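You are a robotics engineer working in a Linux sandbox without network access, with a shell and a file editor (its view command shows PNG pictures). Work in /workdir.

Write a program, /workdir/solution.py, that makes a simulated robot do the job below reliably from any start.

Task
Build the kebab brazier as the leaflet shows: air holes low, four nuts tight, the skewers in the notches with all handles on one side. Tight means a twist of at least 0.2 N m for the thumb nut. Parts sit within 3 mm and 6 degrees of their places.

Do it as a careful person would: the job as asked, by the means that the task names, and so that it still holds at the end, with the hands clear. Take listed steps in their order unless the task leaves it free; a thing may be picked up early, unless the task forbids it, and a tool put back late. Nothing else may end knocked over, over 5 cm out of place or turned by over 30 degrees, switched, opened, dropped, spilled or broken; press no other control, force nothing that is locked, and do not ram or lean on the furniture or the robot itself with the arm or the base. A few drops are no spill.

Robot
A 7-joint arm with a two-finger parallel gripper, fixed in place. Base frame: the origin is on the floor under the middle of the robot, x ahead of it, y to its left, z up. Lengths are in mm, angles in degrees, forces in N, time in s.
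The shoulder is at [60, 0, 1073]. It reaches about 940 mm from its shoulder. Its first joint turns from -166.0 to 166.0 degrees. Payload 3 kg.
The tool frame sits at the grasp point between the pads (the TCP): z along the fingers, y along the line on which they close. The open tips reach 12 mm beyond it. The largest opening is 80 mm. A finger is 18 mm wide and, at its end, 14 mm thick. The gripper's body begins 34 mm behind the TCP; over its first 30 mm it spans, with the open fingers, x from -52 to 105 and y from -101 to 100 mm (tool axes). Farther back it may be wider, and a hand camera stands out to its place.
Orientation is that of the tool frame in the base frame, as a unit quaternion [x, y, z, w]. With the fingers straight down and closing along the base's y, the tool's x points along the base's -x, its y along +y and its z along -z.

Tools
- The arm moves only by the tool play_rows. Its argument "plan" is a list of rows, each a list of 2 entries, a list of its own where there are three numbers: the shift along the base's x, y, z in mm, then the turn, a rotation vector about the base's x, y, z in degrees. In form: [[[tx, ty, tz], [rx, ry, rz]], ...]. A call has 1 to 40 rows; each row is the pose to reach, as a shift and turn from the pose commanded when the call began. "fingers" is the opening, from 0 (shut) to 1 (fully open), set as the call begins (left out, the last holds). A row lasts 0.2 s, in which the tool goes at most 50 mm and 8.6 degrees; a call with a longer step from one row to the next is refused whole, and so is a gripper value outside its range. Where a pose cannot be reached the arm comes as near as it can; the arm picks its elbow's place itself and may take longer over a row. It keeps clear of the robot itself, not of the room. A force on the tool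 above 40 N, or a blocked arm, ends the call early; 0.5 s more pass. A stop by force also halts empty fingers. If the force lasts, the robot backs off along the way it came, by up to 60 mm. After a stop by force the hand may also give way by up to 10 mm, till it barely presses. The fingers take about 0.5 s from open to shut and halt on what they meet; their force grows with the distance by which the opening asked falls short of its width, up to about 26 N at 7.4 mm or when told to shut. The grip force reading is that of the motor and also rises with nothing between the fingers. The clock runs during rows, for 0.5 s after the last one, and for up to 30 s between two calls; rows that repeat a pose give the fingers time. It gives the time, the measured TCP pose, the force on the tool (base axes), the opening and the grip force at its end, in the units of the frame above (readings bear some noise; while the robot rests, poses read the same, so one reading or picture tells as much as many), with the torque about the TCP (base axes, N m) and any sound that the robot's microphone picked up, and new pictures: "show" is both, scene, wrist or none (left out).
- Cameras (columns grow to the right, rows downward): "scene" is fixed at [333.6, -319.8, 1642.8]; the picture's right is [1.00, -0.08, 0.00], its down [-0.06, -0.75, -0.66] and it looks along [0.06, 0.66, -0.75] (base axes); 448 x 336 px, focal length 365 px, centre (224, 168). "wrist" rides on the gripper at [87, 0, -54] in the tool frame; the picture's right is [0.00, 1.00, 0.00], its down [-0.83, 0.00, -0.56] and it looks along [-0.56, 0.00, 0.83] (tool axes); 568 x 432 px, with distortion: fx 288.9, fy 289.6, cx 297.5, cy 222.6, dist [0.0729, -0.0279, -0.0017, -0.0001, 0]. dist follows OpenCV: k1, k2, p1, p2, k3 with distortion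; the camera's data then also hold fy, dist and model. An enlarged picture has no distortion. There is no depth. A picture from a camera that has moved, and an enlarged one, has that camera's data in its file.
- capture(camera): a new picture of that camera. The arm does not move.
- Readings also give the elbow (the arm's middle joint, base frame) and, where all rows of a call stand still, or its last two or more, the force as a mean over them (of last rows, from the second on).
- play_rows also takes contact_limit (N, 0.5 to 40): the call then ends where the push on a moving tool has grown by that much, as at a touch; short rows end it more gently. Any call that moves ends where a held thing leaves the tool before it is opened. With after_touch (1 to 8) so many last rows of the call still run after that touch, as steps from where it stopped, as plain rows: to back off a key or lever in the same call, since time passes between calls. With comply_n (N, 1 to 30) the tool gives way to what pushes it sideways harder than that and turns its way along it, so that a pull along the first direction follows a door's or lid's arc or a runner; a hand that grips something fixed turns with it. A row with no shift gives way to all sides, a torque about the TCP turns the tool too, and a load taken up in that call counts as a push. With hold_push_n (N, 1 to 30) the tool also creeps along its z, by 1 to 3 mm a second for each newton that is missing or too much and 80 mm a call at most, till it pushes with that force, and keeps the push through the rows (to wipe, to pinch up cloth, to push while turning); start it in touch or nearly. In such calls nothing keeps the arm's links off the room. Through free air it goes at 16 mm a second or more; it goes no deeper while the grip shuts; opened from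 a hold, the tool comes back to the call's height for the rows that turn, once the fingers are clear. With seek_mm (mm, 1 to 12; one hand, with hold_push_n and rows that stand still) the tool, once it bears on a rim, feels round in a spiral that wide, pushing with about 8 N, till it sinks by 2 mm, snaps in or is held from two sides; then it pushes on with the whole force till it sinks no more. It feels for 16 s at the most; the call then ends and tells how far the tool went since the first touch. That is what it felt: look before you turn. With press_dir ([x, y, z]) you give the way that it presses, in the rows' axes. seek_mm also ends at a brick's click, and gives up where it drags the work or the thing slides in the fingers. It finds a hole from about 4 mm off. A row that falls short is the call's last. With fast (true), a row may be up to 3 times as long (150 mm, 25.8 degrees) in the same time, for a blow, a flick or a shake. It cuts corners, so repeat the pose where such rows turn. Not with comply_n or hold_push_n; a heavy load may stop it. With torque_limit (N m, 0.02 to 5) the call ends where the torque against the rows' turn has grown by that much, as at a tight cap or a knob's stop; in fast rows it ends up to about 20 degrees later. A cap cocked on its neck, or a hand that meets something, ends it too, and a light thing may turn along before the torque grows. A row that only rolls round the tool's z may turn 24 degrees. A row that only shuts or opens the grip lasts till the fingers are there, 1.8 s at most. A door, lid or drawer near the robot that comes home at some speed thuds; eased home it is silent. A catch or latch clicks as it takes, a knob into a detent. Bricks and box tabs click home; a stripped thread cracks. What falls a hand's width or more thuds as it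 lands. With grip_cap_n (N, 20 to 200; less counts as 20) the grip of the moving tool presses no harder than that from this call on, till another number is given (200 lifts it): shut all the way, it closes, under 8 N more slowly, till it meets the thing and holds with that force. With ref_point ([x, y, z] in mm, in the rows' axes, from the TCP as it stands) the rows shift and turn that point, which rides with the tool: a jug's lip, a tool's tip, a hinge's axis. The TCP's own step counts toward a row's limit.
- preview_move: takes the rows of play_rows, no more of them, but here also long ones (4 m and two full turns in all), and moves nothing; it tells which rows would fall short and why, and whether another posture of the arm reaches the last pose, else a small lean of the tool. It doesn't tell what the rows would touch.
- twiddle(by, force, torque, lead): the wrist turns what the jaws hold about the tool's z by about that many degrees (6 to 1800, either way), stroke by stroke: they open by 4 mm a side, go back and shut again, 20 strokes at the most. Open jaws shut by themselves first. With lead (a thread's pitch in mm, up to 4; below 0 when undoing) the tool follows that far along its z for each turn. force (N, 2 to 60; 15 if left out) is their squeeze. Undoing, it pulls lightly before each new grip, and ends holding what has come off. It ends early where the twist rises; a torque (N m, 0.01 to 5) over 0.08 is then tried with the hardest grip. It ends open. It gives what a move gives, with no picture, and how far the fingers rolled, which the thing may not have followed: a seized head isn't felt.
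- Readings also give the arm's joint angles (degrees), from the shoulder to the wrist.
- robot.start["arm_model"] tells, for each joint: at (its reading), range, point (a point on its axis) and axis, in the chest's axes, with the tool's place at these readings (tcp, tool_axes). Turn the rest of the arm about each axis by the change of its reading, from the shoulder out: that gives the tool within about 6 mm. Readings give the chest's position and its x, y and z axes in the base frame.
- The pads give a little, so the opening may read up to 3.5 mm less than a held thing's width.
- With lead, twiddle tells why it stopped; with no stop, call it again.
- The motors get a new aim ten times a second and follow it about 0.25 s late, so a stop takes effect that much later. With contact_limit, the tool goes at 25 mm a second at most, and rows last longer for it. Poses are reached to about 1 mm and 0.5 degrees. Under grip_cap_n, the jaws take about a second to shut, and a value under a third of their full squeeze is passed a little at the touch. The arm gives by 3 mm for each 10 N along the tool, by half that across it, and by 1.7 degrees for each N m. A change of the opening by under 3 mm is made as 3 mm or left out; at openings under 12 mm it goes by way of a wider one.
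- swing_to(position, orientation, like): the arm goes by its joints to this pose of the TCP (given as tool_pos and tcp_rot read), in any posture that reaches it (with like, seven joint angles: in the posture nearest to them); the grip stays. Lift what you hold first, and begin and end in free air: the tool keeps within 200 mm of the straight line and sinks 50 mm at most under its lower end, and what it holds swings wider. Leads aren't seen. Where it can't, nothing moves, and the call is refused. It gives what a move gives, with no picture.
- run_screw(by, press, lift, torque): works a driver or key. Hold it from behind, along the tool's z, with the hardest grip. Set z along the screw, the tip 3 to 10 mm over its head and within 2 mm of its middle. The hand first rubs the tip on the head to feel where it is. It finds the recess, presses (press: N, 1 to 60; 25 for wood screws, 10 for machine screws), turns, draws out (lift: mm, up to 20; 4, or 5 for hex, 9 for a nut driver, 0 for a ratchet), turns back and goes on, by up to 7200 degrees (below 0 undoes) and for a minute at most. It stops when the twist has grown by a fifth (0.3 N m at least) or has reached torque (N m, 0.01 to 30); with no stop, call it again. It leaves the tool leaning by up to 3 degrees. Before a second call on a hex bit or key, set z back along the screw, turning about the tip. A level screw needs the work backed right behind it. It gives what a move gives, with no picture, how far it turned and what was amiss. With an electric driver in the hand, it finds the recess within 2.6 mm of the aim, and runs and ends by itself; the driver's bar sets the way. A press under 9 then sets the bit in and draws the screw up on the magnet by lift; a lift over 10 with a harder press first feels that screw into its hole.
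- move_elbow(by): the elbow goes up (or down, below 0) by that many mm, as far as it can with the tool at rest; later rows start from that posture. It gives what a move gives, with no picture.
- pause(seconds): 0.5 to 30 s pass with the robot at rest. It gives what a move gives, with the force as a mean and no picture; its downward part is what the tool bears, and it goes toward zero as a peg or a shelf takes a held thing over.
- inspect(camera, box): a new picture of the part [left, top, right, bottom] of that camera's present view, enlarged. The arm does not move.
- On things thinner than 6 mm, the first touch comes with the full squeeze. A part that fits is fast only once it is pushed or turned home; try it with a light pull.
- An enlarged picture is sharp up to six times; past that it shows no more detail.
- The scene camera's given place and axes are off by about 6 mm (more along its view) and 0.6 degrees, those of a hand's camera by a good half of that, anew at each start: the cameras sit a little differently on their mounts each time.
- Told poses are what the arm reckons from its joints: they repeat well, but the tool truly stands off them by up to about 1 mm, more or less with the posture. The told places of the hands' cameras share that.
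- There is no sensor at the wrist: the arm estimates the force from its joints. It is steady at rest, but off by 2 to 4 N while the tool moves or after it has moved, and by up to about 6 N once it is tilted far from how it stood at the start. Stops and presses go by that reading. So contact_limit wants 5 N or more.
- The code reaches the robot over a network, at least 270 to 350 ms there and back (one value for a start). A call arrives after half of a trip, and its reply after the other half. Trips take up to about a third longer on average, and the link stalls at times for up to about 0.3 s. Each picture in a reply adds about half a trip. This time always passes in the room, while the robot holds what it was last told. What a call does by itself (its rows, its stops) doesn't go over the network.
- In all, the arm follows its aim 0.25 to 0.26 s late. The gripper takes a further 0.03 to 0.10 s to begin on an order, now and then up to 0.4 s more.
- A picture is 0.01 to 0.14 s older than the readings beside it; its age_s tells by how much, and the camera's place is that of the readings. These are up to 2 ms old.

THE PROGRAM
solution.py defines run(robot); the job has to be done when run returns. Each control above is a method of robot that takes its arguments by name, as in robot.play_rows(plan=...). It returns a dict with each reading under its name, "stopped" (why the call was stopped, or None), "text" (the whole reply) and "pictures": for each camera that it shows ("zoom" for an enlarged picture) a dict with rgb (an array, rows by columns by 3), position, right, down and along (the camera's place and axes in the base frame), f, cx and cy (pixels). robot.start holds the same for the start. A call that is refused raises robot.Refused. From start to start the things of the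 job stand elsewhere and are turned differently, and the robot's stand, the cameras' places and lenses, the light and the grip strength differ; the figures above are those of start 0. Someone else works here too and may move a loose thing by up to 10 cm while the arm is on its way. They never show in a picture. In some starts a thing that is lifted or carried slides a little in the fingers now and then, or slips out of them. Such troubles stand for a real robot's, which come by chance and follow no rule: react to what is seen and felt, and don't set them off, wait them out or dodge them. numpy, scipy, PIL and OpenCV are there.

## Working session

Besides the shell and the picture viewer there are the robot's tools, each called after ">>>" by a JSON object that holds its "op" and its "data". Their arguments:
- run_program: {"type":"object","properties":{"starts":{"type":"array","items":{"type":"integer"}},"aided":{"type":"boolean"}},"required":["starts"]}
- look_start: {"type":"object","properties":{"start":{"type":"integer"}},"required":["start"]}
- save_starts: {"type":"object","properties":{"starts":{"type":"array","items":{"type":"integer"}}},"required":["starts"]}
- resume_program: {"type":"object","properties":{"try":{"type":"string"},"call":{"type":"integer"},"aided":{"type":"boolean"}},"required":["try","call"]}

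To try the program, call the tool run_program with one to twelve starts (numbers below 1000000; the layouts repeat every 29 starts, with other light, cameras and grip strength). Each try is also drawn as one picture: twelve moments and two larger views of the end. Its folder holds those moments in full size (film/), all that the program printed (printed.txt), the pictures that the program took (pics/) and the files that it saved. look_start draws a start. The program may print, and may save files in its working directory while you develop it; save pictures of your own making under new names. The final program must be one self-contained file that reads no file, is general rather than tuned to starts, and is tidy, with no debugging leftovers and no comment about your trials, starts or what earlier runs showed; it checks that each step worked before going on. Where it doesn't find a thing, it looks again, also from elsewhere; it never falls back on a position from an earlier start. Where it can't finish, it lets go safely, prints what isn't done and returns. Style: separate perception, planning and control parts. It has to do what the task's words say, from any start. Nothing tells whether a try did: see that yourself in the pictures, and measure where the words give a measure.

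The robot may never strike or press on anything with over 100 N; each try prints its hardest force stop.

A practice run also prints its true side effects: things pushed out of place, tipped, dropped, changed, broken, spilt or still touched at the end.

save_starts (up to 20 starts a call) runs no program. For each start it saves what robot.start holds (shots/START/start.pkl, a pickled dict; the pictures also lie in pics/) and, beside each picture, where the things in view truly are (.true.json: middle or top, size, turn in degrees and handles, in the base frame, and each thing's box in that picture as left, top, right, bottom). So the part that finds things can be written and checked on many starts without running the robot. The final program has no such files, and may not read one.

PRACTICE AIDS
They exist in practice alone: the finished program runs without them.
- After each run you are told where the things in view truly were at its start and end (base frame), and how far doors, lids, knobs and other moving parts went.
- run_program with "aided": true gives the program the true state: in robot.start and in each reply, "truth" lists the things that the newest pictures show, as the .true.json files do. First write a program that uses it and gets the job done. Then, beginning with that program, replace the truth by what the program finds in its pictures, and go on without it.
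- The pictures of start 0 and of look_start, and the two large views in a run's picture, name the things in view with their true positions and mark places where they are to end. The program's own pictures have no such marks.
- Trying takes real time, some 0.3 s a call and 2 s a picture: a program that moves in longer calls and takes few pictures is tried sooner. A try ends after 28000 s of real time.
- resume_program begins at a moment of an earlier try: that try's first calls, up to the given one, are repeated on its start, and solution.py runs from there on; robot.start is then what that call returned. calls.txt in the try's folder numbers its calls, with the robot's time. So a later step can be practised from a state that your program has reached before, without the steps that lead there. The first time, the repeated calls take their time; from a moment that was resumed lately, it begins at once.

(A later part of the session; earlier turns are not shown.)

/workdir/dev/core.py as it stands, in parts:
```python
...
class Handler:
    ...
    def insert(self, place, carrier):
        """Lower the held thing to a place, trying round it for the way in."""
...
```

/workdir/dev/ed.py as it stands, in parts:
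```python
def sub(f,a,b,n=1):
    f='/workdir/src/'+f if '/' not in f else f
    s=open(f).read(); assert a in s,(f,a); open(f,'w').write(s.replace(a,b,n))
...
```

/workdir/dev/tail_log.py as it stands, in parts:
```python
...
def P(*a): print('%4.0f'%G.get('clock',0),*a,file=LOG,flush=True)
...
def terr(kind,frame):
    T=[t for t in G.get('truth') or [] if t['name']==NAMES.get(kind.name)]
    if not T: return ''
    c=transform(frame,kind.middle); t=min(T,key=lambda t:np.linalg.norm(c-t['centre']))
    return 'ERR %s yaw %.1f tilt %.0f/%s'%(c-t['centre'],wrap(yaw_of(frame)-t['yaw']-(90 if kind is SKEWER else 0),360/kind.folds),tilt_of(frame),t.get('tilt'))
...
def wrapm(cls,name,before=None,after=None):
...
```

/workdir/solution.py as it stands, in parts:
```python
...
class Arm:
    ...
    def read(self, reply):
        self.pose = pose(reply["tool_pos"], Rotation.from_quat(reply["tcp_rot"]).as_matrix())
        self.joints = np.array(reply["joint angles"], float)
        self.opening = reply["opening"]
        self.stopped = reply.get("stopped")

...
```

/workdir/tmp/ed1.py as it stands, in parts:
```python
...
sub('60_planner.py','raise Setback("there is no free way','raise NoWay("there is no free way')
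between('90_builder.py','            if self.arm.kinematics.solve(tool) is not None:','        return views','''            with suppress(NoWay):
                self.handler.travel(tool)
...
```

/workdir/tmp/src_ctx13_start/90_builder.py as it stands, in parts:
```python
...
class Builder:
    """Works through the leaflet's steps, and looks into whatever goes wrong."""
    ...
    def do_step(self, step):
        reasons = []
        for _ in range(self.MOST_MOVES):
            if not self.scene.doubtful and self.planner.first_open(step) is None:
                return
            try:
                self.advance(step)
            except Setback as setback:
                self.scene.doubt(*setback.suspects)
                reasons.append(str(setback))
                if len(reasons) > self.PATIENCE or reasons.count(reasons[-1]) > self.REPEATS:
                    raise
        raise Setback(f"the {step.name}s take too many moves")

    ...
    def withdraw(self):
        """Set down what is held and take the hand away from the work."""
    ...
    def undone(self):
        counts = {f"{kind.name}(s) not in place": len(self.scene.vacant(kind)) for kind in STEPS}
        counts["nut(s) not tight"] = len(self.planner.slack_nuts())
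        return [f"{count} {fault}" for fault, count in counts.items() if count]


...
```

```bash
cd /workdir && python3 dev/build.py && cat src/00_head.py src/10_geometry.py src/15_colours.py && sed -n 1,100p src/30_camera.py
```

```text
built 2810 lines
"""Builds the kebab brazier of the leaflet. Lengths are in mm, angles in degrees, forces in N."""

from collections import namedtuple
from contextlib import suppress
from copy import copy
from itertools import chain, islice, product

import cv2
import numpy as np
from scipy.ndimage import gaussian_filter1d, minimum_filter1d
from scipy.sparse.csgraph import dijkstra
from scipy.spatial import cKDTree
from scipy.spatial.transform import Rotation


class Setback(Exception):
    """Something did not work out; the suspects are the things that may no longer be where they were."""

    def __init__(self, reason, *suspects):
        super().__init__(reason)
        self.suspects = suspects


class NoWay(Setback):
    """The arm cannot get to a pose through free air."""
# ----------------------------------------------------------------------------
# Geometry: poses are 4 x 4 matrices, shapes are lists of convex vertex sets
# ----------------------------------------------------------------------------

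UP = np.array([0.0, 0.0, 1.0])
CUBE = np.array(list(product((-1.0, 1.0), repeat=3)))


def pose(position=(0, 0, 0), rotation=None):
    result = np.eye(4)
    result[:3, 3] = position
    if rotation is not None:
        result[:3, :3] = rotation
    return result


def shift(x=0.0, y=0.0, z=0.0):
    return pose((x, y, z))


def turn(x=0.0, y=0.0, z=0.0):
    """The pose of a rotation vector in degrees."""
    return pose(rotation=cv2.Rodrigues(np.radians([x, y, z]))[0])


def level_pose(x, y, z, yaw):
    return shift(x, y, z) @ turn(z=yaw)


def nudge(step):
    """The pose of a six-vector: shift in mm, then rotation vector in degrees."""
    return shift(*step[:3]) @ turn(*step[3:6])


def inverse(frame):
    return pose(-frame[:3, :3].T @ frame[:3, 3], frame[:3, :3].T)


def transform(frame, points):
    return np.asarray(points, float) @ frame[:3, :3].T + frame[:3, 3]


def about(point, frame):
    """A move that is made about a point instead of the origin."""
    return pose(point) @ frame @ pose(np.negative(point))


def rotation_between(start, end):
    """Rotation vector in degrees, base axes, that takes one pose's axes to the other's."""
    return np.degrees(cv2.Rodrigues(end[:3, :3] @ start[:3, :3].T)[0][:, 0])


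def distance(first, second):
    return float(np.linalg.norm(first[:3, 3] - second[:3, 3]))


def angle(first, second):
    return float(np.linalg.norm(rotation_between(first, second)))


def blend(start, end, share):
    rotation = turn(*(rotation_between(start, end) * share))[:3, :3] @ start[:3, :3]
    return pose(start[:3, 3] + (end[:3, 3] - start[:3, 3]) * share, rotation)


def bearing(vector):
    return float(np.degrees(np.arctan2(vector[1], vector[0])))


def yaw_of(frame):
    return bearing(frame[:3, 0])


def tilt_of(frame):
    return float(np.degrees(np.arccos(np.clip(frame[2, 2], -1, 1))))


def lean_of(tool):
    """How far the fingers point away from straight down."""
    return 180 - tilt_of(tool)


def roll_of(frame):
    """How far a pose's y is off the level."""
    return float(np.degrees(np.arcsin(min(abs(frame[2, 1]), 1))))


def heading(degrees):
    return np.array([np.cos(np.radians(degrees)), np.sin(np.radians(degrees)), 0.0])


def wrap(degrees, period=360.0):
    return (degrees + period / 2) % period - period / 2


def unit(vector):
    return vector / (np.linalg.norm(vector, axis=-1, keepdims=True) + 1e-12)


def downward(position, yaw, pitch=0.0, roll=0.0):
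    """Tool pose with the fingers down and the camera toward yaw; pitch raises the camera."""
    return level_pose(*position, yaw) @ turn(x=180) @ turn(x=roll) @ turn(y=pitch)


def box(xs, ys, zs):
    return np.array([(x, y, z) for x in xs for y in ys for z in zs], float)


def lathe(*rings, centre=(0, 0), sides=24):
    """A convex solid of revolution about z, from (radius, z) rings."""
    angles = np.arange(sides) * 2 * np.pi / sides
    return np.vstack([np.c_[centre[0] + radius * np.cos(angles), centre[1] + radius * np.sin(angles),
                            np.full(sides, z)] for radius, z in rings])


def placed(frame, shape):
    return [transform(frame, piece) for piece in shape]


def both(value):
    return (-value, value)


def spaced(low, high, step):
    return np.linspace(low, high, int(np.ceil(abs(high - low) / step - 1e-6)) + 1)


class Solid:
    """A union of boxes, for telling what touches and what hides a point."""

    def __init__(self, frames, halves):
        self.frames = np.reshape(frames, (-1, 4, 4))
        self.halves = np.reshape(halves, (-1, 3))

    @classmethod
    def of(cls, *extents):
        extents = np.array(extents, float)
        return cls([pose(extent.mean(1)) for extent in extents], np.ptp(extents, axis=2) / 2)

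    @classmethod
    def union(cls, solids):
        solids = [cls([], []), *solids]
        return cls(np.vstack([solid.frames for solid in solids]), np.vstack([solid.halves for solid in solids]))

    def __add__(self, other):
        return Solid.union([self, other])

    def at(self, frame):
        return Solid(frame @ self.frames, self.halves)

    def grown(self, margin):
        return Solid(self.frames, np.maximum(self.halves + margin, 0))

    def local(self, points):
        return (np.reshape(points, (1, -1, 3)) - self.frames[:, None, :3, 3]) @ self.frames[:, :3, :3]

    def corners(self):
        return list((CUBE * self.halves[:, None]) @ self.frames[:, :3, :3].swapaxes(1, 2) + self.frames[:, None, :3, 3])

    def skin(self, step):
        """Points all over the surface."""
        points = []
        for frame, half in zip(self.frames, self.halves):
            lines = [spaced(-size, size, step) for size in half]
            for axis in range(3):
                points.append(transform(frame, box(*lines[:axis], both(half[axis]), *lines[axis + 1:])))
        return np.unique(np.round(np.vstack(points), 2), axis=0)

    def gap(self, columns):
        """The least distance to any of the points (3 x n); below 0 if one lies inside."""
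        axes = self.frames[:, :3, :3].swapaxes(1, 2)
        beyond = np.abs(axes @ columns - axes @ self.frames[:, :3, 3:]) - self.halves[:, :, None]
        depth = beyond.max(1).min(initial=np.inf)
        return float(depth if depth <= 0 else np.sqrt((np.maximum(beyond, 0) ** 2).sum(1).min(initial=np.inf)))

    def contains(self, points):
        return np.any(np.all(np.abs(self.local(points)) <= self.halves[:, None], axis=2), axis=0)

    def hides(self, eye, points, margin=0.0):
        start = self.local(eye)
        way = self.local(points) - start + 1e-9
        reach = (self.halves[:, None] + margin) / np.abs(way)
        enter, leave = (-start / way - reach).max(2), (-start / way + reach).min(2)
        return np.any((enter < leave) & (enter < 1) & (leave > 0), axis=0)


NOTHING = Solid.union([])


def lowest(solid):
    return np.vstack(solid.corners())[:, 2].min()
# ----------------------------------------------------------------------------
# Colours, in pictures that are balanced to make the table a neutral 1
# ----------------------------------------------------------------------------

Colour = namedtuple("Colour", "likeness contrast")


def ramp(value, none, full):
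    return np.clip((value - none) / (full - none), 0, 1)


def excess(rgb, first, second):
    return (rgb[..., first] - rgb[..., second]) / (rgb[..., first] + rgb[..., second] + 0.08)


def tinted(rgb, lowest, highest, strength):
    """Likeness to a warm colour whose hue (0 red, 90 yellow) lies in a range."""
    reddish, yellowish = excess(rgb, 0, 1), excess(rgb, 1, 2)
    hue = np.degrees(np.arctan2(yellowish, reddish))
    return (ramp(np.hypot(reddish, yellowish), 0.6 * strength, strength)
            * ramp(hue, lowest - 4, lowest + 4) * ramp(hue, highest + 4, highest - 4))


def logarithm(rgb):
    return np.log(np.maximum(rgb, 0) + 0.05)


def darkness(rgb):
    return -logarithm(rgb.mean(-1)) / 1.4


def gleam(rgb):
    """Likeness to a thin line that is colder and lighter than both its sides."""
    cold_and_light = excess(rgb, 2, 0) - 0.3 * darkness(rgb)
    return ramp(cv2.morphologyEx(cold_and_light, cv2.MORPH_TOPHAT, np.ones((9, 9))), 0.03, 0.15)


def dots(rgb):
    """Likeness to a small spot that differs from what lies round it on every side."""
    strokes = [np.ones((1, 15), np.uint8), np.ones((15, 1), np.uint8), np.eye(11, dtype=np.uint8),
               np.eye(11, dtype=np.uint8)[::-1]]
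    spots = [np.min([cv2.morphologyEx(image, hat, stroke) for stroke in strokes], axis=0)
             for image in (darkness(rgb), 1.5 * excess(rgb, 0, 2)) for hat in (cv2.MORPH_TOPHAT, cv2.MORPH_BLACKHAT)]
    return ramp(np.max(spots, axis=0), 0.015, 0.07)


def stripes(rgb):
    """Likeness to close bars that are not of wood."""
    ridges = cv2.morphologyEx(darkness(rgb), cv2.MORPH_CLOSE, np.ones((9, 9))) - darkness(rgb)
    ridges = ramp(ridges, 0.03, 0.1) * ramp(excess(rgb, 0, 2), 0.25, 0.15)
    return ramp(cv2.GaussianBlur(ridges, (0, 0), 4), 0.15, 0.35)


def glinting(measure):
    """A measure with the pale highlights in it filled in."""
    disc = cv2.getStructuringElement(cv2.MORPH_ELLIPSE, (15, 15))

    def filled(rgb):
        plain = measure(rgb).astype(np.float32)
        return plain + ramp(rgb.mean(-1), 0.9, 1.1) * (cv2.morphologyEx(plain, cv2.MORPH_CLOSE, disc) - plain)

    return filled


BLACK = Colour(lambda rgb: ramp(rgb.mean(-1), 0.62, 0.45) * ramp(excess(rgb, 0, 2), 0.15, 0.05), darkness)
IRON = Colour(stripes, lambda rgb: 3 * excess(rgb, 2, 0) + 0.3 * darkness(rgb))
SHEEN = Colour(None, lambda rgb: -2 * darkness(rgb))
INK = Colour(lambda rgb: ramp(rgb.mean(-1), 0.75, 0.5), darkness)
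RED = Colour(lambda rgb: np.maximum(tinted(rgb, -40, 28, 0.3), ramp(excess(rgb, 0, 1), 0.27, 0.36)),
             lambda rgb: 2 * excess(rgb, 0, 1))
BROWN = Colour(lambda rgb: tinted(rgb, 33, 60, 0.2), lambda rgb: 2.5 * excess(rgb, 0, 1) + 0.5 * darkness(rgb))
WOOD = Colour(lambda rgb: tinted(rgb, 50, 82, 0.22), lambda rgb: 1.8 * excess(rgb, 0, 2) + 0.3 * darkness(rgb))
BRASS = Colour(glinting(lambda rgb: tinted(rgb, 72, 100, 0.2)),
               glinting(lambda rgb: 0.7 * np.tanh(4 * excess(rgb, 1, 2))))
STEEL = Colour(lambda rgb: ramp(excess(rgb, 2, 0), 0.02, 0.06) * ramp(rgb.mean(-1), 0.3, 0.45),
               lambda rgb: 2.5 * excess(rgb, 2, 0))
GLEAM = Colour(gleam, STEEL.contrast)
HOLE = Colour(dots, None)
MIRROR = Colour(None, None)
# ----------------------------------------------------------------------------
# Perception: pictures, and the fit of a known shape to its outline in them
# ----------------------------------------------------------------------------

class View:
    """A straightened, balanced picture with its camera's pose and what of the hand is in the way."""

    def __init__(self, picture, correction=np.eye(4), balance=np.ones(3), hand=NOTHING):
        self.focal = np.array([picture["f"], picture.get("fy", picture["f"])], float)
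        self.centre = np.array([picture["cx"], picture["cy"]], float) - 0.5
        self.size = np.array(picture["rgb"].shape[1::-1])
        self.matrix = np.r_[np.c_[np.diag(self.focal), self.centre], [UP]]
        columns, rows = cv2.initUndistortRectifyMap(self.matrix, np.array(picture.get("dist", np.zeros(5)), float),
                                                    None, self.matrix, tuple(self.size), cv2.CV_32FC1)
        straight = cv2.remap(picture["rgb"], columns, rows, cv2.INTER_CUBIC, borderMode=cv2.BORDER_REPLICATE)
        self.rgb = straight.astype(np.float32) * np.float32(balance)
        self.valid = (columns > 1) & (columns < self.size[0] - 2) & (rows > 1) & (rows < self.size[1] - 2)
        left, _, right = np.linalg.svd(np.array([picture["right"], picture["down"], picture["along"]], float).T)
        self.told = pose(picture["position"], left @ right)
        self.pose = self.told @ correction
        self.hand = hand
        self.cues = {}

    @property
    def position(self):
        return self.pose[:3, 3]

    def measured(self, measure):
        return measure(cv2.GaussianBlur(self.rgb, (0, 0), 0.7)).astype(np.float32)

    def cue(self, measure):
        if measure not in self.cues:
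            self.cues[measure] = self.measured(measure)
        return self.cues[measure]

    def pixels(self, local):
        return local[..., :2] / np.maximum(local[..., 2:], 1e-3) * self.focal + self.centre

    def project(self, points):
        return self.pixels(transform(inverse(self.pose), points))

    def rays(self, pixels):
        """Directions in the camera's frame, 1 deep."""
        return np.c_[(np.reshape(pixels, (-1, 2)) - self.centre) / self.focal, np.ones(np.size(pixels) // 2)]

    def at_height(self, pixels, height):
        rays = self.rays(pixels) @ self.pose[:3, :3].T
        return self.position + rays * ((height - self.position[2]) / np.minimum(rays[:, 2], -1e-3))[:, None]

    def pixel_size(self, point):
        return float(np.linalg.norm(point - self.position) / self.focal[0])

    def mask(self, solid):
        """The pixels that a solid covers."""
        image = np.zeros(self.rgb.shape[:2], np.uint8)
        for corners in map(rim, solid.at(inverse(self.pose)).corners()):
            if corners is not None:
                cv2.fillConvexPoly(image, np.round(np.clip(self.pixels(corners), -3e4, 3e4)).astype(np.int32), 1)
        return image

    def clear(self):
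        """1 where the picture shows the room, 0 where it shows the hand or nothing."""
        if "clear" not in self.cues:
            blocked = cv2.dilate(self.mask(self.hand), np.ones((5, 5), np.uint8)) > 0
            self.cues["clear"] = (self.valid & ~blocked).astype(np.float32)
        return self.cues["clear"]


def sample(image, pixels):
    """Interpolated values at pixels; 0 outside of the picture."""
    pixels = np.atleast_2d(np.float32(np.clip(pixels, -100, 1e4)))
    if not pixels.size:
        return np.zeros(pixels.shape[:-1] + image.shape[2:])
    values = cv2.remap(image, pixels.reshape(len(pixels), -1, 2), None, cv2.INTER_LINEAR)
    return values.reshape(pixels.shape[:-1] + image.shape[2:])


def rim(piece, near=8.0):
    """The corners, in order, of the outline of a convex piece that is given in a camera's frame."""
    ahead, behind = piece[piece[:, 2] >= near], piece[piece[:, 2] < near]
    if len(ahead) and len(behind):
        share = (ahead[:, None, 2:] - near) / (ahead[:, None, 2:] - behind[None, :, 2:])
        ahead = np.vstack([ahead, (ahead[:, None] * (1 - share) + behind[None] * share).reshape(-1, 3)])
    if len(ahead) < 3:
        return None
    order = cv2.convexHull((1000 * ahead[:, :2] / ahead[:, 2:]).astype(np.float32), returnPoints=False)[:, 0]
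    return ahead[order] if len(order) > 2 else None


def outline(view, shape, frame, others=NOTHING, spacing=4.0):
    """Points of a shape's visible outline (in its own frame), their pixels and outward normals."""
    to_camera = inverse(view.pose) @ frame
    rims = [corners for corners in map(rim, placed(to_camera, shape)) if corners is not None]
    flats = [view.pixels(corners) for corners in rims]
    sides = [np.roll(flat, -1, 0) - flat for flat in flats]
    outwards = [unit(np.c_[side[:, 1], -side[:, 0]]) for side in sides]
    points, normals, owners = [np.zeros((0, 3))], [np.zeros((0, 2))], [np.zeros(0)]
    for index, (corners, side) in enumerate(zip(rims, sides)):
        run = np.r_[0, np.cumsum(np.linalg.norm(side, axis=1))]
        marks = np.arange(min(spacing, run[-1]) / 2, run[-1], spacing)
```

```bash
cd /workdir && cat src/35_search.py src/40_calibration.py src/50_kinematics.py; python3 - <<'E'
import ast,re,collections
src=open('/workdir/solution.py').read(); t=ast.parse(src)
names=collections.Counter(re.findall(r'[A-Za-z_]\w*',src))
for n in ast.walk(t):
    if isinstance(n,(ast.FunctionDef,ast.ClassDef)) and names[n.name]<2: print('unused',n.name)
    if isinstance(n,ast.Name) and isinstance(n.ctx,ast.Store) and names[n.id]<2: print('unused var',n.id)
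    if isinstance(n,ast.Attribute) and isinstance(n.ctx,ast.Store) and names[n.attr]<2: print('unused attr',n.attr)
    if isinstance(n,ast.alias) and names[(n.asname or n.name).split('.')[0]]<2: print('unused import',n.name)
    if isinstance(n,ast.FunctionDef):
        used={x.id for x in ast.walk(n) if isinstance(x,ast.Name) and isinstance(x.ctx,ast.Load)}
        for a in n.args.args:
            if a.arg not in used and a.arg!='self': print('unused arg',n.name,a.arg)
        for x in ast.walk(n):
            if isinstance(x,ast.Name) and isinstance(x.ctx,ast.Store) and x.id not in used and x.id!='_': print('unused local',n.name,x.id)
E
grep -n "#" solution.py | grep -v "# ----" | head -40
```

```text
# ----------------------------------------------------------------------------
# Perception: finding things by the colours that several pictures agree on
# ----------------------------------------------------------------------------

def spread_out(points, count):
    """Some of the points, as far from each other as may be."""
    chosen = [int(np.linalg.norm(points - points.mean(0), axis=1).argmin())]
    gaps = np.full(len(points), np.inf)
    while len(chosen) < min(count, len(points)):
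        gaps = np.minimum(gaps, np.linalg.norm(points - points[chosen[-1]], axis=1))
        chosen.append(int(gaps.argmax()))
    return points[chosen]


def probe_points(patch, margin=7.0, count=30):
    """Points within a coloured solid and points just beside it, as seen from above."""
    within = patch.grown(-3).skin(4.0)
    skin = patch.skin(3.0)
    around = (skin[:, None] + margin * np.array([heading(way) for way in range(0, 360, 45)])).reshape(-1, 3)
    beside = around[cKDTree(skin[:, :2]).query(around[:, :2])[0] > margin - 1]
    return spread_out(within, count), spread_out(beside, count)


class ColourSpace:
    """How much each point over the table looks like a colour, as a mean over the pictures that show it."""

    STOREY = 4.0

    def __init__(self, views, centre, reach, height=104.0, cell=2.5, known=(), quorum=0.5):
        self.views = views
        self.known = list(known)
        self.origin = np.array(centre, float) - (reach, reach, 0)
        self.step = np.array([cell, cell, self.STOREY])
        self.shape = np.array([2 * reach / cell + 1, 2 * reach / cell + 1, height / self.STOREY + 1]).astype(int)
        self.volumes = {}
        self.coverage = np.maximum(self.gather([view.clear() for view in views], 20.0), 20.0 * quorum).astype(np.uint8)

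    def gather(self, images, gain, divisor=None):
        volume = np.zeros(self.shape[::-1], np.uint8)
        for storey in range(self.shape[2]):
            plane = np.c_[np.diag(self.step)[:, :2], self.origin + UP * storey * self.STOREY]
            total = np.zeros(self.shape[1::-1], np.float32)
            for view, image in zip(self.views, images):
                mapping = view.matrix @ inverse(view.pose)[:3] @ np.vstack([plane, UP])
                total += cv2.warpPerspective(image, mapping, tuple(self.shape[:2]),
                                             flags=cv2.INTER_LINEAR | cv2.WARP_INVERSE_MAP)
            volume[storey] = np.clip(total * gain / (1 if divisor is None else divisor[storey]), 0, 255)
        return volume

    def volume(self, colour):
        """The likeness to a colour, less what the known things of that colour account for."""
        if colour not in self.volumes:
            known = Solid.union(thing.solid.grown(2) for thing in self.known
                                if thing.kind is LEAFLET or colour in thing.kind.colours)
            images = [view.measured(colour.likeness) * view.clear() * (1 - view.mask(known)) for view in self.views]
            self.volumes[colour] = self.gather(images, 255 * 20.0, self.coverage)
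        return self.volumes[colour]

    def cells(self, points):
        cells = np.clip(np.rint((points - self.origin) / self.step).astype(int), 0, self.shape - 1)
        return (cells[..., 2] * self.shape[1] + cells[..., 1]) * self.shape[0] + cells[..., 0]

    def search(self, patches, stance, folds, least=0.25, lifts=1, count=25):
        """Poses of a stance that put the patches on their colours, with their scores, the best first.

        It is tried at so many lifts, two storeys apart.
        """
        solids = [patch.solid.at(stance) for patch in patches]
        probes = [probe_points(solid, 3 * self.step[0]) for solid in solids]
        anchor = probes[0][0][0]
        storey = int(np.clip(round(anchor[2] / self.STOREY), 0, self.shape[2] - 1))
        seeds = np.argwhere(self.volume(patches[0].colour)[storey::2][:lifts] > 100)[:, ::-1] * (1, 1, 2)
        seeds = seeds[(seeds[:, 0] + 3 * seeds[:, 1]) % (1 + min(len(seeds) // 3000, 4)) == 0] * self.step + self.origin
        to_anchor = shift(-anchor[0], -anchor[1])
        radius = np.linalg.norm((probes[0][1] - anchor)[:, :2], axis=1).max()
        yaws = np.arange(0, 360 / folds, np.degrees(1.6 * self.step[0] / radius))
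        middle = self.origin + self.step * (self.shape // 2) * (1, 1, 0)
        starts = self.cells(seeds)[:, None] - self.cells(middle)
        scores = np.zeros((len(yaws), len(seeds)))
        for (index, yaw), (patch, sides) in product(enumerate(yaws), zip(patches, probes)):
            for sign, points in zip((1, -1), sides):
                cells = starts + self.cells(transform(level_pose(*middle, yaw) @ to_anchor, points))
                scores[index] += sign * self.volume(patch.colour).take(cells, mode="clip").mean(1)
        best, turns, found = scores.max(0) / 255 / len(patches), yaws[scores.argmax(0)], []
        while len(best) and best.max() > least and len(found) < count:
            index = best.argmax()
            frame = level_pose(*seeds[index], turns[index]) @ to_anchor
            found.append((float(best[index]), frame @ stance))
            best[solids[0].at(frame).grown(6).contains(seeds + UP * anchor[2])] = 0
            best[index] = 0
        return found
# ----------------------------------------------------------------------------
# Perception: where the hand's camera truly sits
# ----------------------------------------------------------------------------

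Shot = namedtuple("Shot", "picture tool opening")


def table_balance(pictures, centre):
    """Gains that make the table round a point neutral and about 1 bright."""
    around = box(spaced(-250, 250, 8), spaced(-200, 200, 8), [0]) @ turn(z=bearing(centre) + 90)[:3, :3].T + centre
    colours = np.vstack([sample(view.rgb, view.project(around)) for view in map(View, pictures)])
    colours = colours[colours.min(1) > 0]
    brightness = colours.mean(1)
    return 1.1 / np.median(colours[brightness >= np.median(brightness)], axis=0)


def pad_view(shots, balance):
    """The pads on a light ground, merged from many pictures, with the camera shifted so that they fit."""
    picture, tool, opening = shots[0]
    merged = np.percentile([shot.picture["rgb"] for shot in shots], 85, axis=0).astype(np.float32)
    view = View(dict(picture, rgb=merged), balance=balance)
    brightness = view.rgb.mean(2)
    expected = [view.mask(Solid(frame, half).at(tool))
                for frame, half in zip(pad_solid(opening).frames, pad_solid(opening).halves)]
    seen = []
    for mask in expected:
        window = cv2.dilate(mask, np.ones((91, 91), np.uint8)) > 0
        dark = window & (brightness < np.percentile(brightness[window], (8, 40)).mean())
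        _, labels, sizes, _ = cv2.connectedComponentsWithStats(dark.astype(np.uint8))
        if len(sizes) < 2:
            raise Setback("the pads do not show")
        seen.append(labels == 1 + sizes[1:, cv2.CC_STAT_AREA].argmax())

    def midpoint(masks):
        rays = view.rays([np.argwhere(mask).mean(0)[::-1] for mask in masks])
        return rays.mean(0) * (opening + 9) / abs(rays[1, 0] - rays[0, 0])

    view.pose = view.told @ pose(midpoint(expected) - midpoint(seen))
    view.hand = Solid.of((both(10), both(opening / 2 + 2), (-5, 13))).at(tool)
    return view


def calibrate(views, pads, shot, base):
    """The correction of the camera's told pose and the base's pose, from the outlines of base and pads."""
    rough = inverse(pads.told) @ pads.pose
    half = shot.opening / 2
    outer = [np.vstack([box([9], (half, half + 9.09), (-4.68, 10.04)), box([-9], (half, half + 8.1), [-4.68])])]
    pad_features = [Feature([piece * (1, side, 1) for piece in outer for side in (-1, 1)], BLACK)]
    spread = np.r_[[3, 3, 3, 0.5, 0.5, 0.5], [10, 10, 10, 5], [0.5, 0.5, 0.5, 0.06, 0.06, 0.06] * len(views)]

    def unpack(values):
        correction = rough @ nudge(values[:6])
        cameras = [view.told @ nudge(own) @ correction for view, own in zip(views, values[10:].reshape(-1, 6))]
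        frame = base @ level_pose(*values[6:10])
        return correction, cameras + [pads.told @ correction], [frame] * len(views) + [shot.tool]

    def errors(values):
        return np.concatenate([edge_errors(view, inverse(camera) @ frame, edges)
                               for view, edges, camera, frame in zip(everything, matches, *unpack(values)[1:])])

    everything = views + [pads]
    values = np.zeros(len(spread))
    for reach in (10, 6, 4, 3, 2.5, 2.5):
        matches = []
        for view, camera, frame in zip(everything, *unpack(values)[1:]):
            view.pose = camera
            matches.append(match_outline(view, pad_features if view is pads else BASE.details, frame, reach)[0])
        values = robust_solve(errors, values, spread, max(0.55 * reach, 0.8))
    correction, cameras, frames = unpack(values)
    for view, camera in zip(everything, cameras):
        view.pose = camera
    if np.median(np.abs(errors(values))) > 0.6:
        raise Setback("the pictures of the base do not agree")
    return correction, frames[0]
# ----------------------------------------------------------------------------
# Planning: the arm's kinematics
# ----------------------------------------------------------------------------

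class Kinematics:
    """Forward and inverse kinematics, with the elbow kept up unless the wrist needs it aside."""

    STRETCH_MARGIN = 4.0
    JOINT_MARGIN = np.array([10.0, 8.0, 10.0, 6.0, 10.0, 8.0, 8.0])
    SWIVELS = (0, 30, -30, 60, -60)

    def __init__(self, start):
        model = start["arm_model"]
        chest = pose(start["chest position"], np.array(start["chest axes"], float).T)
        self.rest = np.array(model["at"], float)
        self.limits = np.array(model["range"], float)
        self.points = transform(chest, model["point"])
        self.axes = unit(np.array(model["axis"], float) @ chest[:3, :3].T)
        self.tool = chest @ pose(model["tcp"], Rotation.from_matrix(np.array(model["tool_axes"]).T).as_matrix())
        self.shoulder = self.points[1]
        self.span = np.linalg.norm(self.points[3] - self.points[1]) + np.linalg.norm(self.points[5] - self.points[3])
        wrist = transform(inverse(self.tool), self.points[5])
        self.wrist_back, self.wrist_aside = -wrist[2], np.hypot(wrist[0], wrist[1])

    def chain(self, joints):
        """The tool's pose and each joint's point and axis."""
        frame, points, axes = np.eye(4), [], []
        for point, axis, change in zip(self.points, self.axes, joints - self.rest):
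            points.append(frame[:3, :3] @ point + frame[:3, 3])
            axes.append(frame[:3, :3] @ axis)
            link = turn(*(axis * change))
            link[:3, 3] = point - link[:3, :3] @ point
            frame = frame @ link
        return frame @ self.tool, np.array(points), np.array(axes)

    def forward(self, joints):
        return self.chain(joints)[0]

    def way(self, start, end, step):
        """The tool's poses as the joints go evenly from one posture to another, by at most step degrees."""
        return [self.forward(start + share * (end - start))
                for share in spaced(0, 1, step / max(np.abs(end - start).max(), step))]

    def slack(self, tool):
        """How many mm of the arm's length are to spare at a pose."""
        shoulder = transform(inverse(tool), self.shoulder)
        aside = np.hypot(shoulder[0], shoulder[1]) - self.wrist_aside
        return self.span - self.STRETCH_MARGIN - np.hypot(aside, shoulder[2] + self.wrist_back)

    def azimuth(self, point):
        return bearing(point - self.shoulder)

    def radius(self, point):
        return float(np.linalg.norm((point - self.shoulder)[:2]))

    def leeway(self, joints):
        """How many degrees each joint may still turn."""
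        return np.minimum(joints - self.limits[:, 0], self.limits[:, 1] - joints)

    def solve(self, tool):
        """Joint angles for a pose, or None if it is out of reach or too near a joint's end."""
        if self.slack(tool) < 0:
            return None
        azimuth = self.azimuth(transform(tool, (0, 0, -self.wrist_back)))
        plain = np.array([azimuth, 25.0, 0.0, 105.0, 0.0, 55.0, azimuth - bearing(np.cross(UP, tool[:3, 1])) + 180])
        for swivel in self.SWIVELS:
            joints = self.converge(tool, plain, swivel)
            if joints is None or np.all(self.leeway(joints) > self.JOINT_MARGIN):
                return joints
            plain = plain if swivel else joints
        return None

    def converge(self, tool, joints, swivel):
        for _ in range(40):
            frame, points, axes = self.chain(joints)
            error = np.r_[tool[:3, 3] - frame[:3, 3], 5 * rotation_between(frame, tool), swivel - joints[2]]
            if np.linalg.norm(error) < 0.3:
                middle = self.limits[6].mean()
                return np.r_[joints[:6], middle + wrap(joints[6] - middle)]
            jacobian = np.vstack([np.radians(np.cross(axes, frame[:3, 3] - points)).T, 5 * axes.T, np.eye(7)[2]])
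            step = np.linalg.solve(jacobian.T @ jacobian + 0.002 * np.eye(7), jacobian.T @ error)
            joints = joints + step * min(1.0, 25 / np.abs(step).max())
        return None
unused __add__
29:# Geometry: poses are 4 x 4 matrices, shapes are lists of convex vertex sets
222:# Colours, in pictures that are balanced to make the table a neutral 1
303:# The things of the job. Each has its origin under its middle and x along its length.
516:# Perception: pictures, and the fit of a known shape to its outline in them
649:    # Colour ratios are not linear in the blur, so the edge itself is placed by plain intensity.
737:# Perception: finding things by the colours that several pictures agree on
830:# Perception: where the hand's camera truly sits
906:# Perception: what stands where on the table
1130:# Perception: following a known thing from close by
1245:# Perception: finding a thing that has fallen or been moved, however it lies
1446:# Planning: the arm's kinematics
1531:# Planning: the ways to take each thing, and the ways to set it down short of its seat
1609:# Planning: which thing to take, how, and by what way
2134:# Control: the arm and the gripper
2265:# Control: the first look over the table
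2346:# Control: taking things and setting them down
2688:# The job
```

```bash
cd /workdir && python3 - <<'E'
import sys; sys.path.insert(0,'dev')
from ed import *
sub('90_builder.py','''    except Setback as setback:
        builder.withdraw()
        print(f"Not done: {setback}.", *builder.undone(), sep="\\n")''','''    except Exception as trouble:
        builder.withdraw()
        print(f"Not done: {trouble}.", *builder.undone(), sep="\\n")''')
E
cat >> dev/tail_log.py <<'E'
_build=Builder.build
def _logged_build(b):
    try: _build(b)
    except Setback: raise
    except Exception: P('Error',traceback.format_exc()); raise
Builder.build=_logged_build
wrapm(Handler,'roll_flat',before=lambda h,t:P('  ROLLFLAT',terr(t.kind,t.pose)))
E
tail -16 src/90_builder.py; python3 dev/build.py dev/tail_log.py
```

```text
        counts = {f"{kind.name}(s) not in place": len(self.scene.vacant(kind)) for kind in STEPS}
        counts["nut(s) not tight"] = len(self.planner.slack_nuts())
        return [f"{count} {fault}" for fault, count in counts.items() if count]


def run(robot):
    try:
        builder = Builder(robot)
    except Setback as setback:
        print(f"Nothing is built: {setback}.")
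        return
    try:
        builder.build()
    except Exception as trouble:
        builder.withdraw()
        print(f"Not done: {trouble}.", *builder.undone(), sep="\n")
built 2910 lines
```

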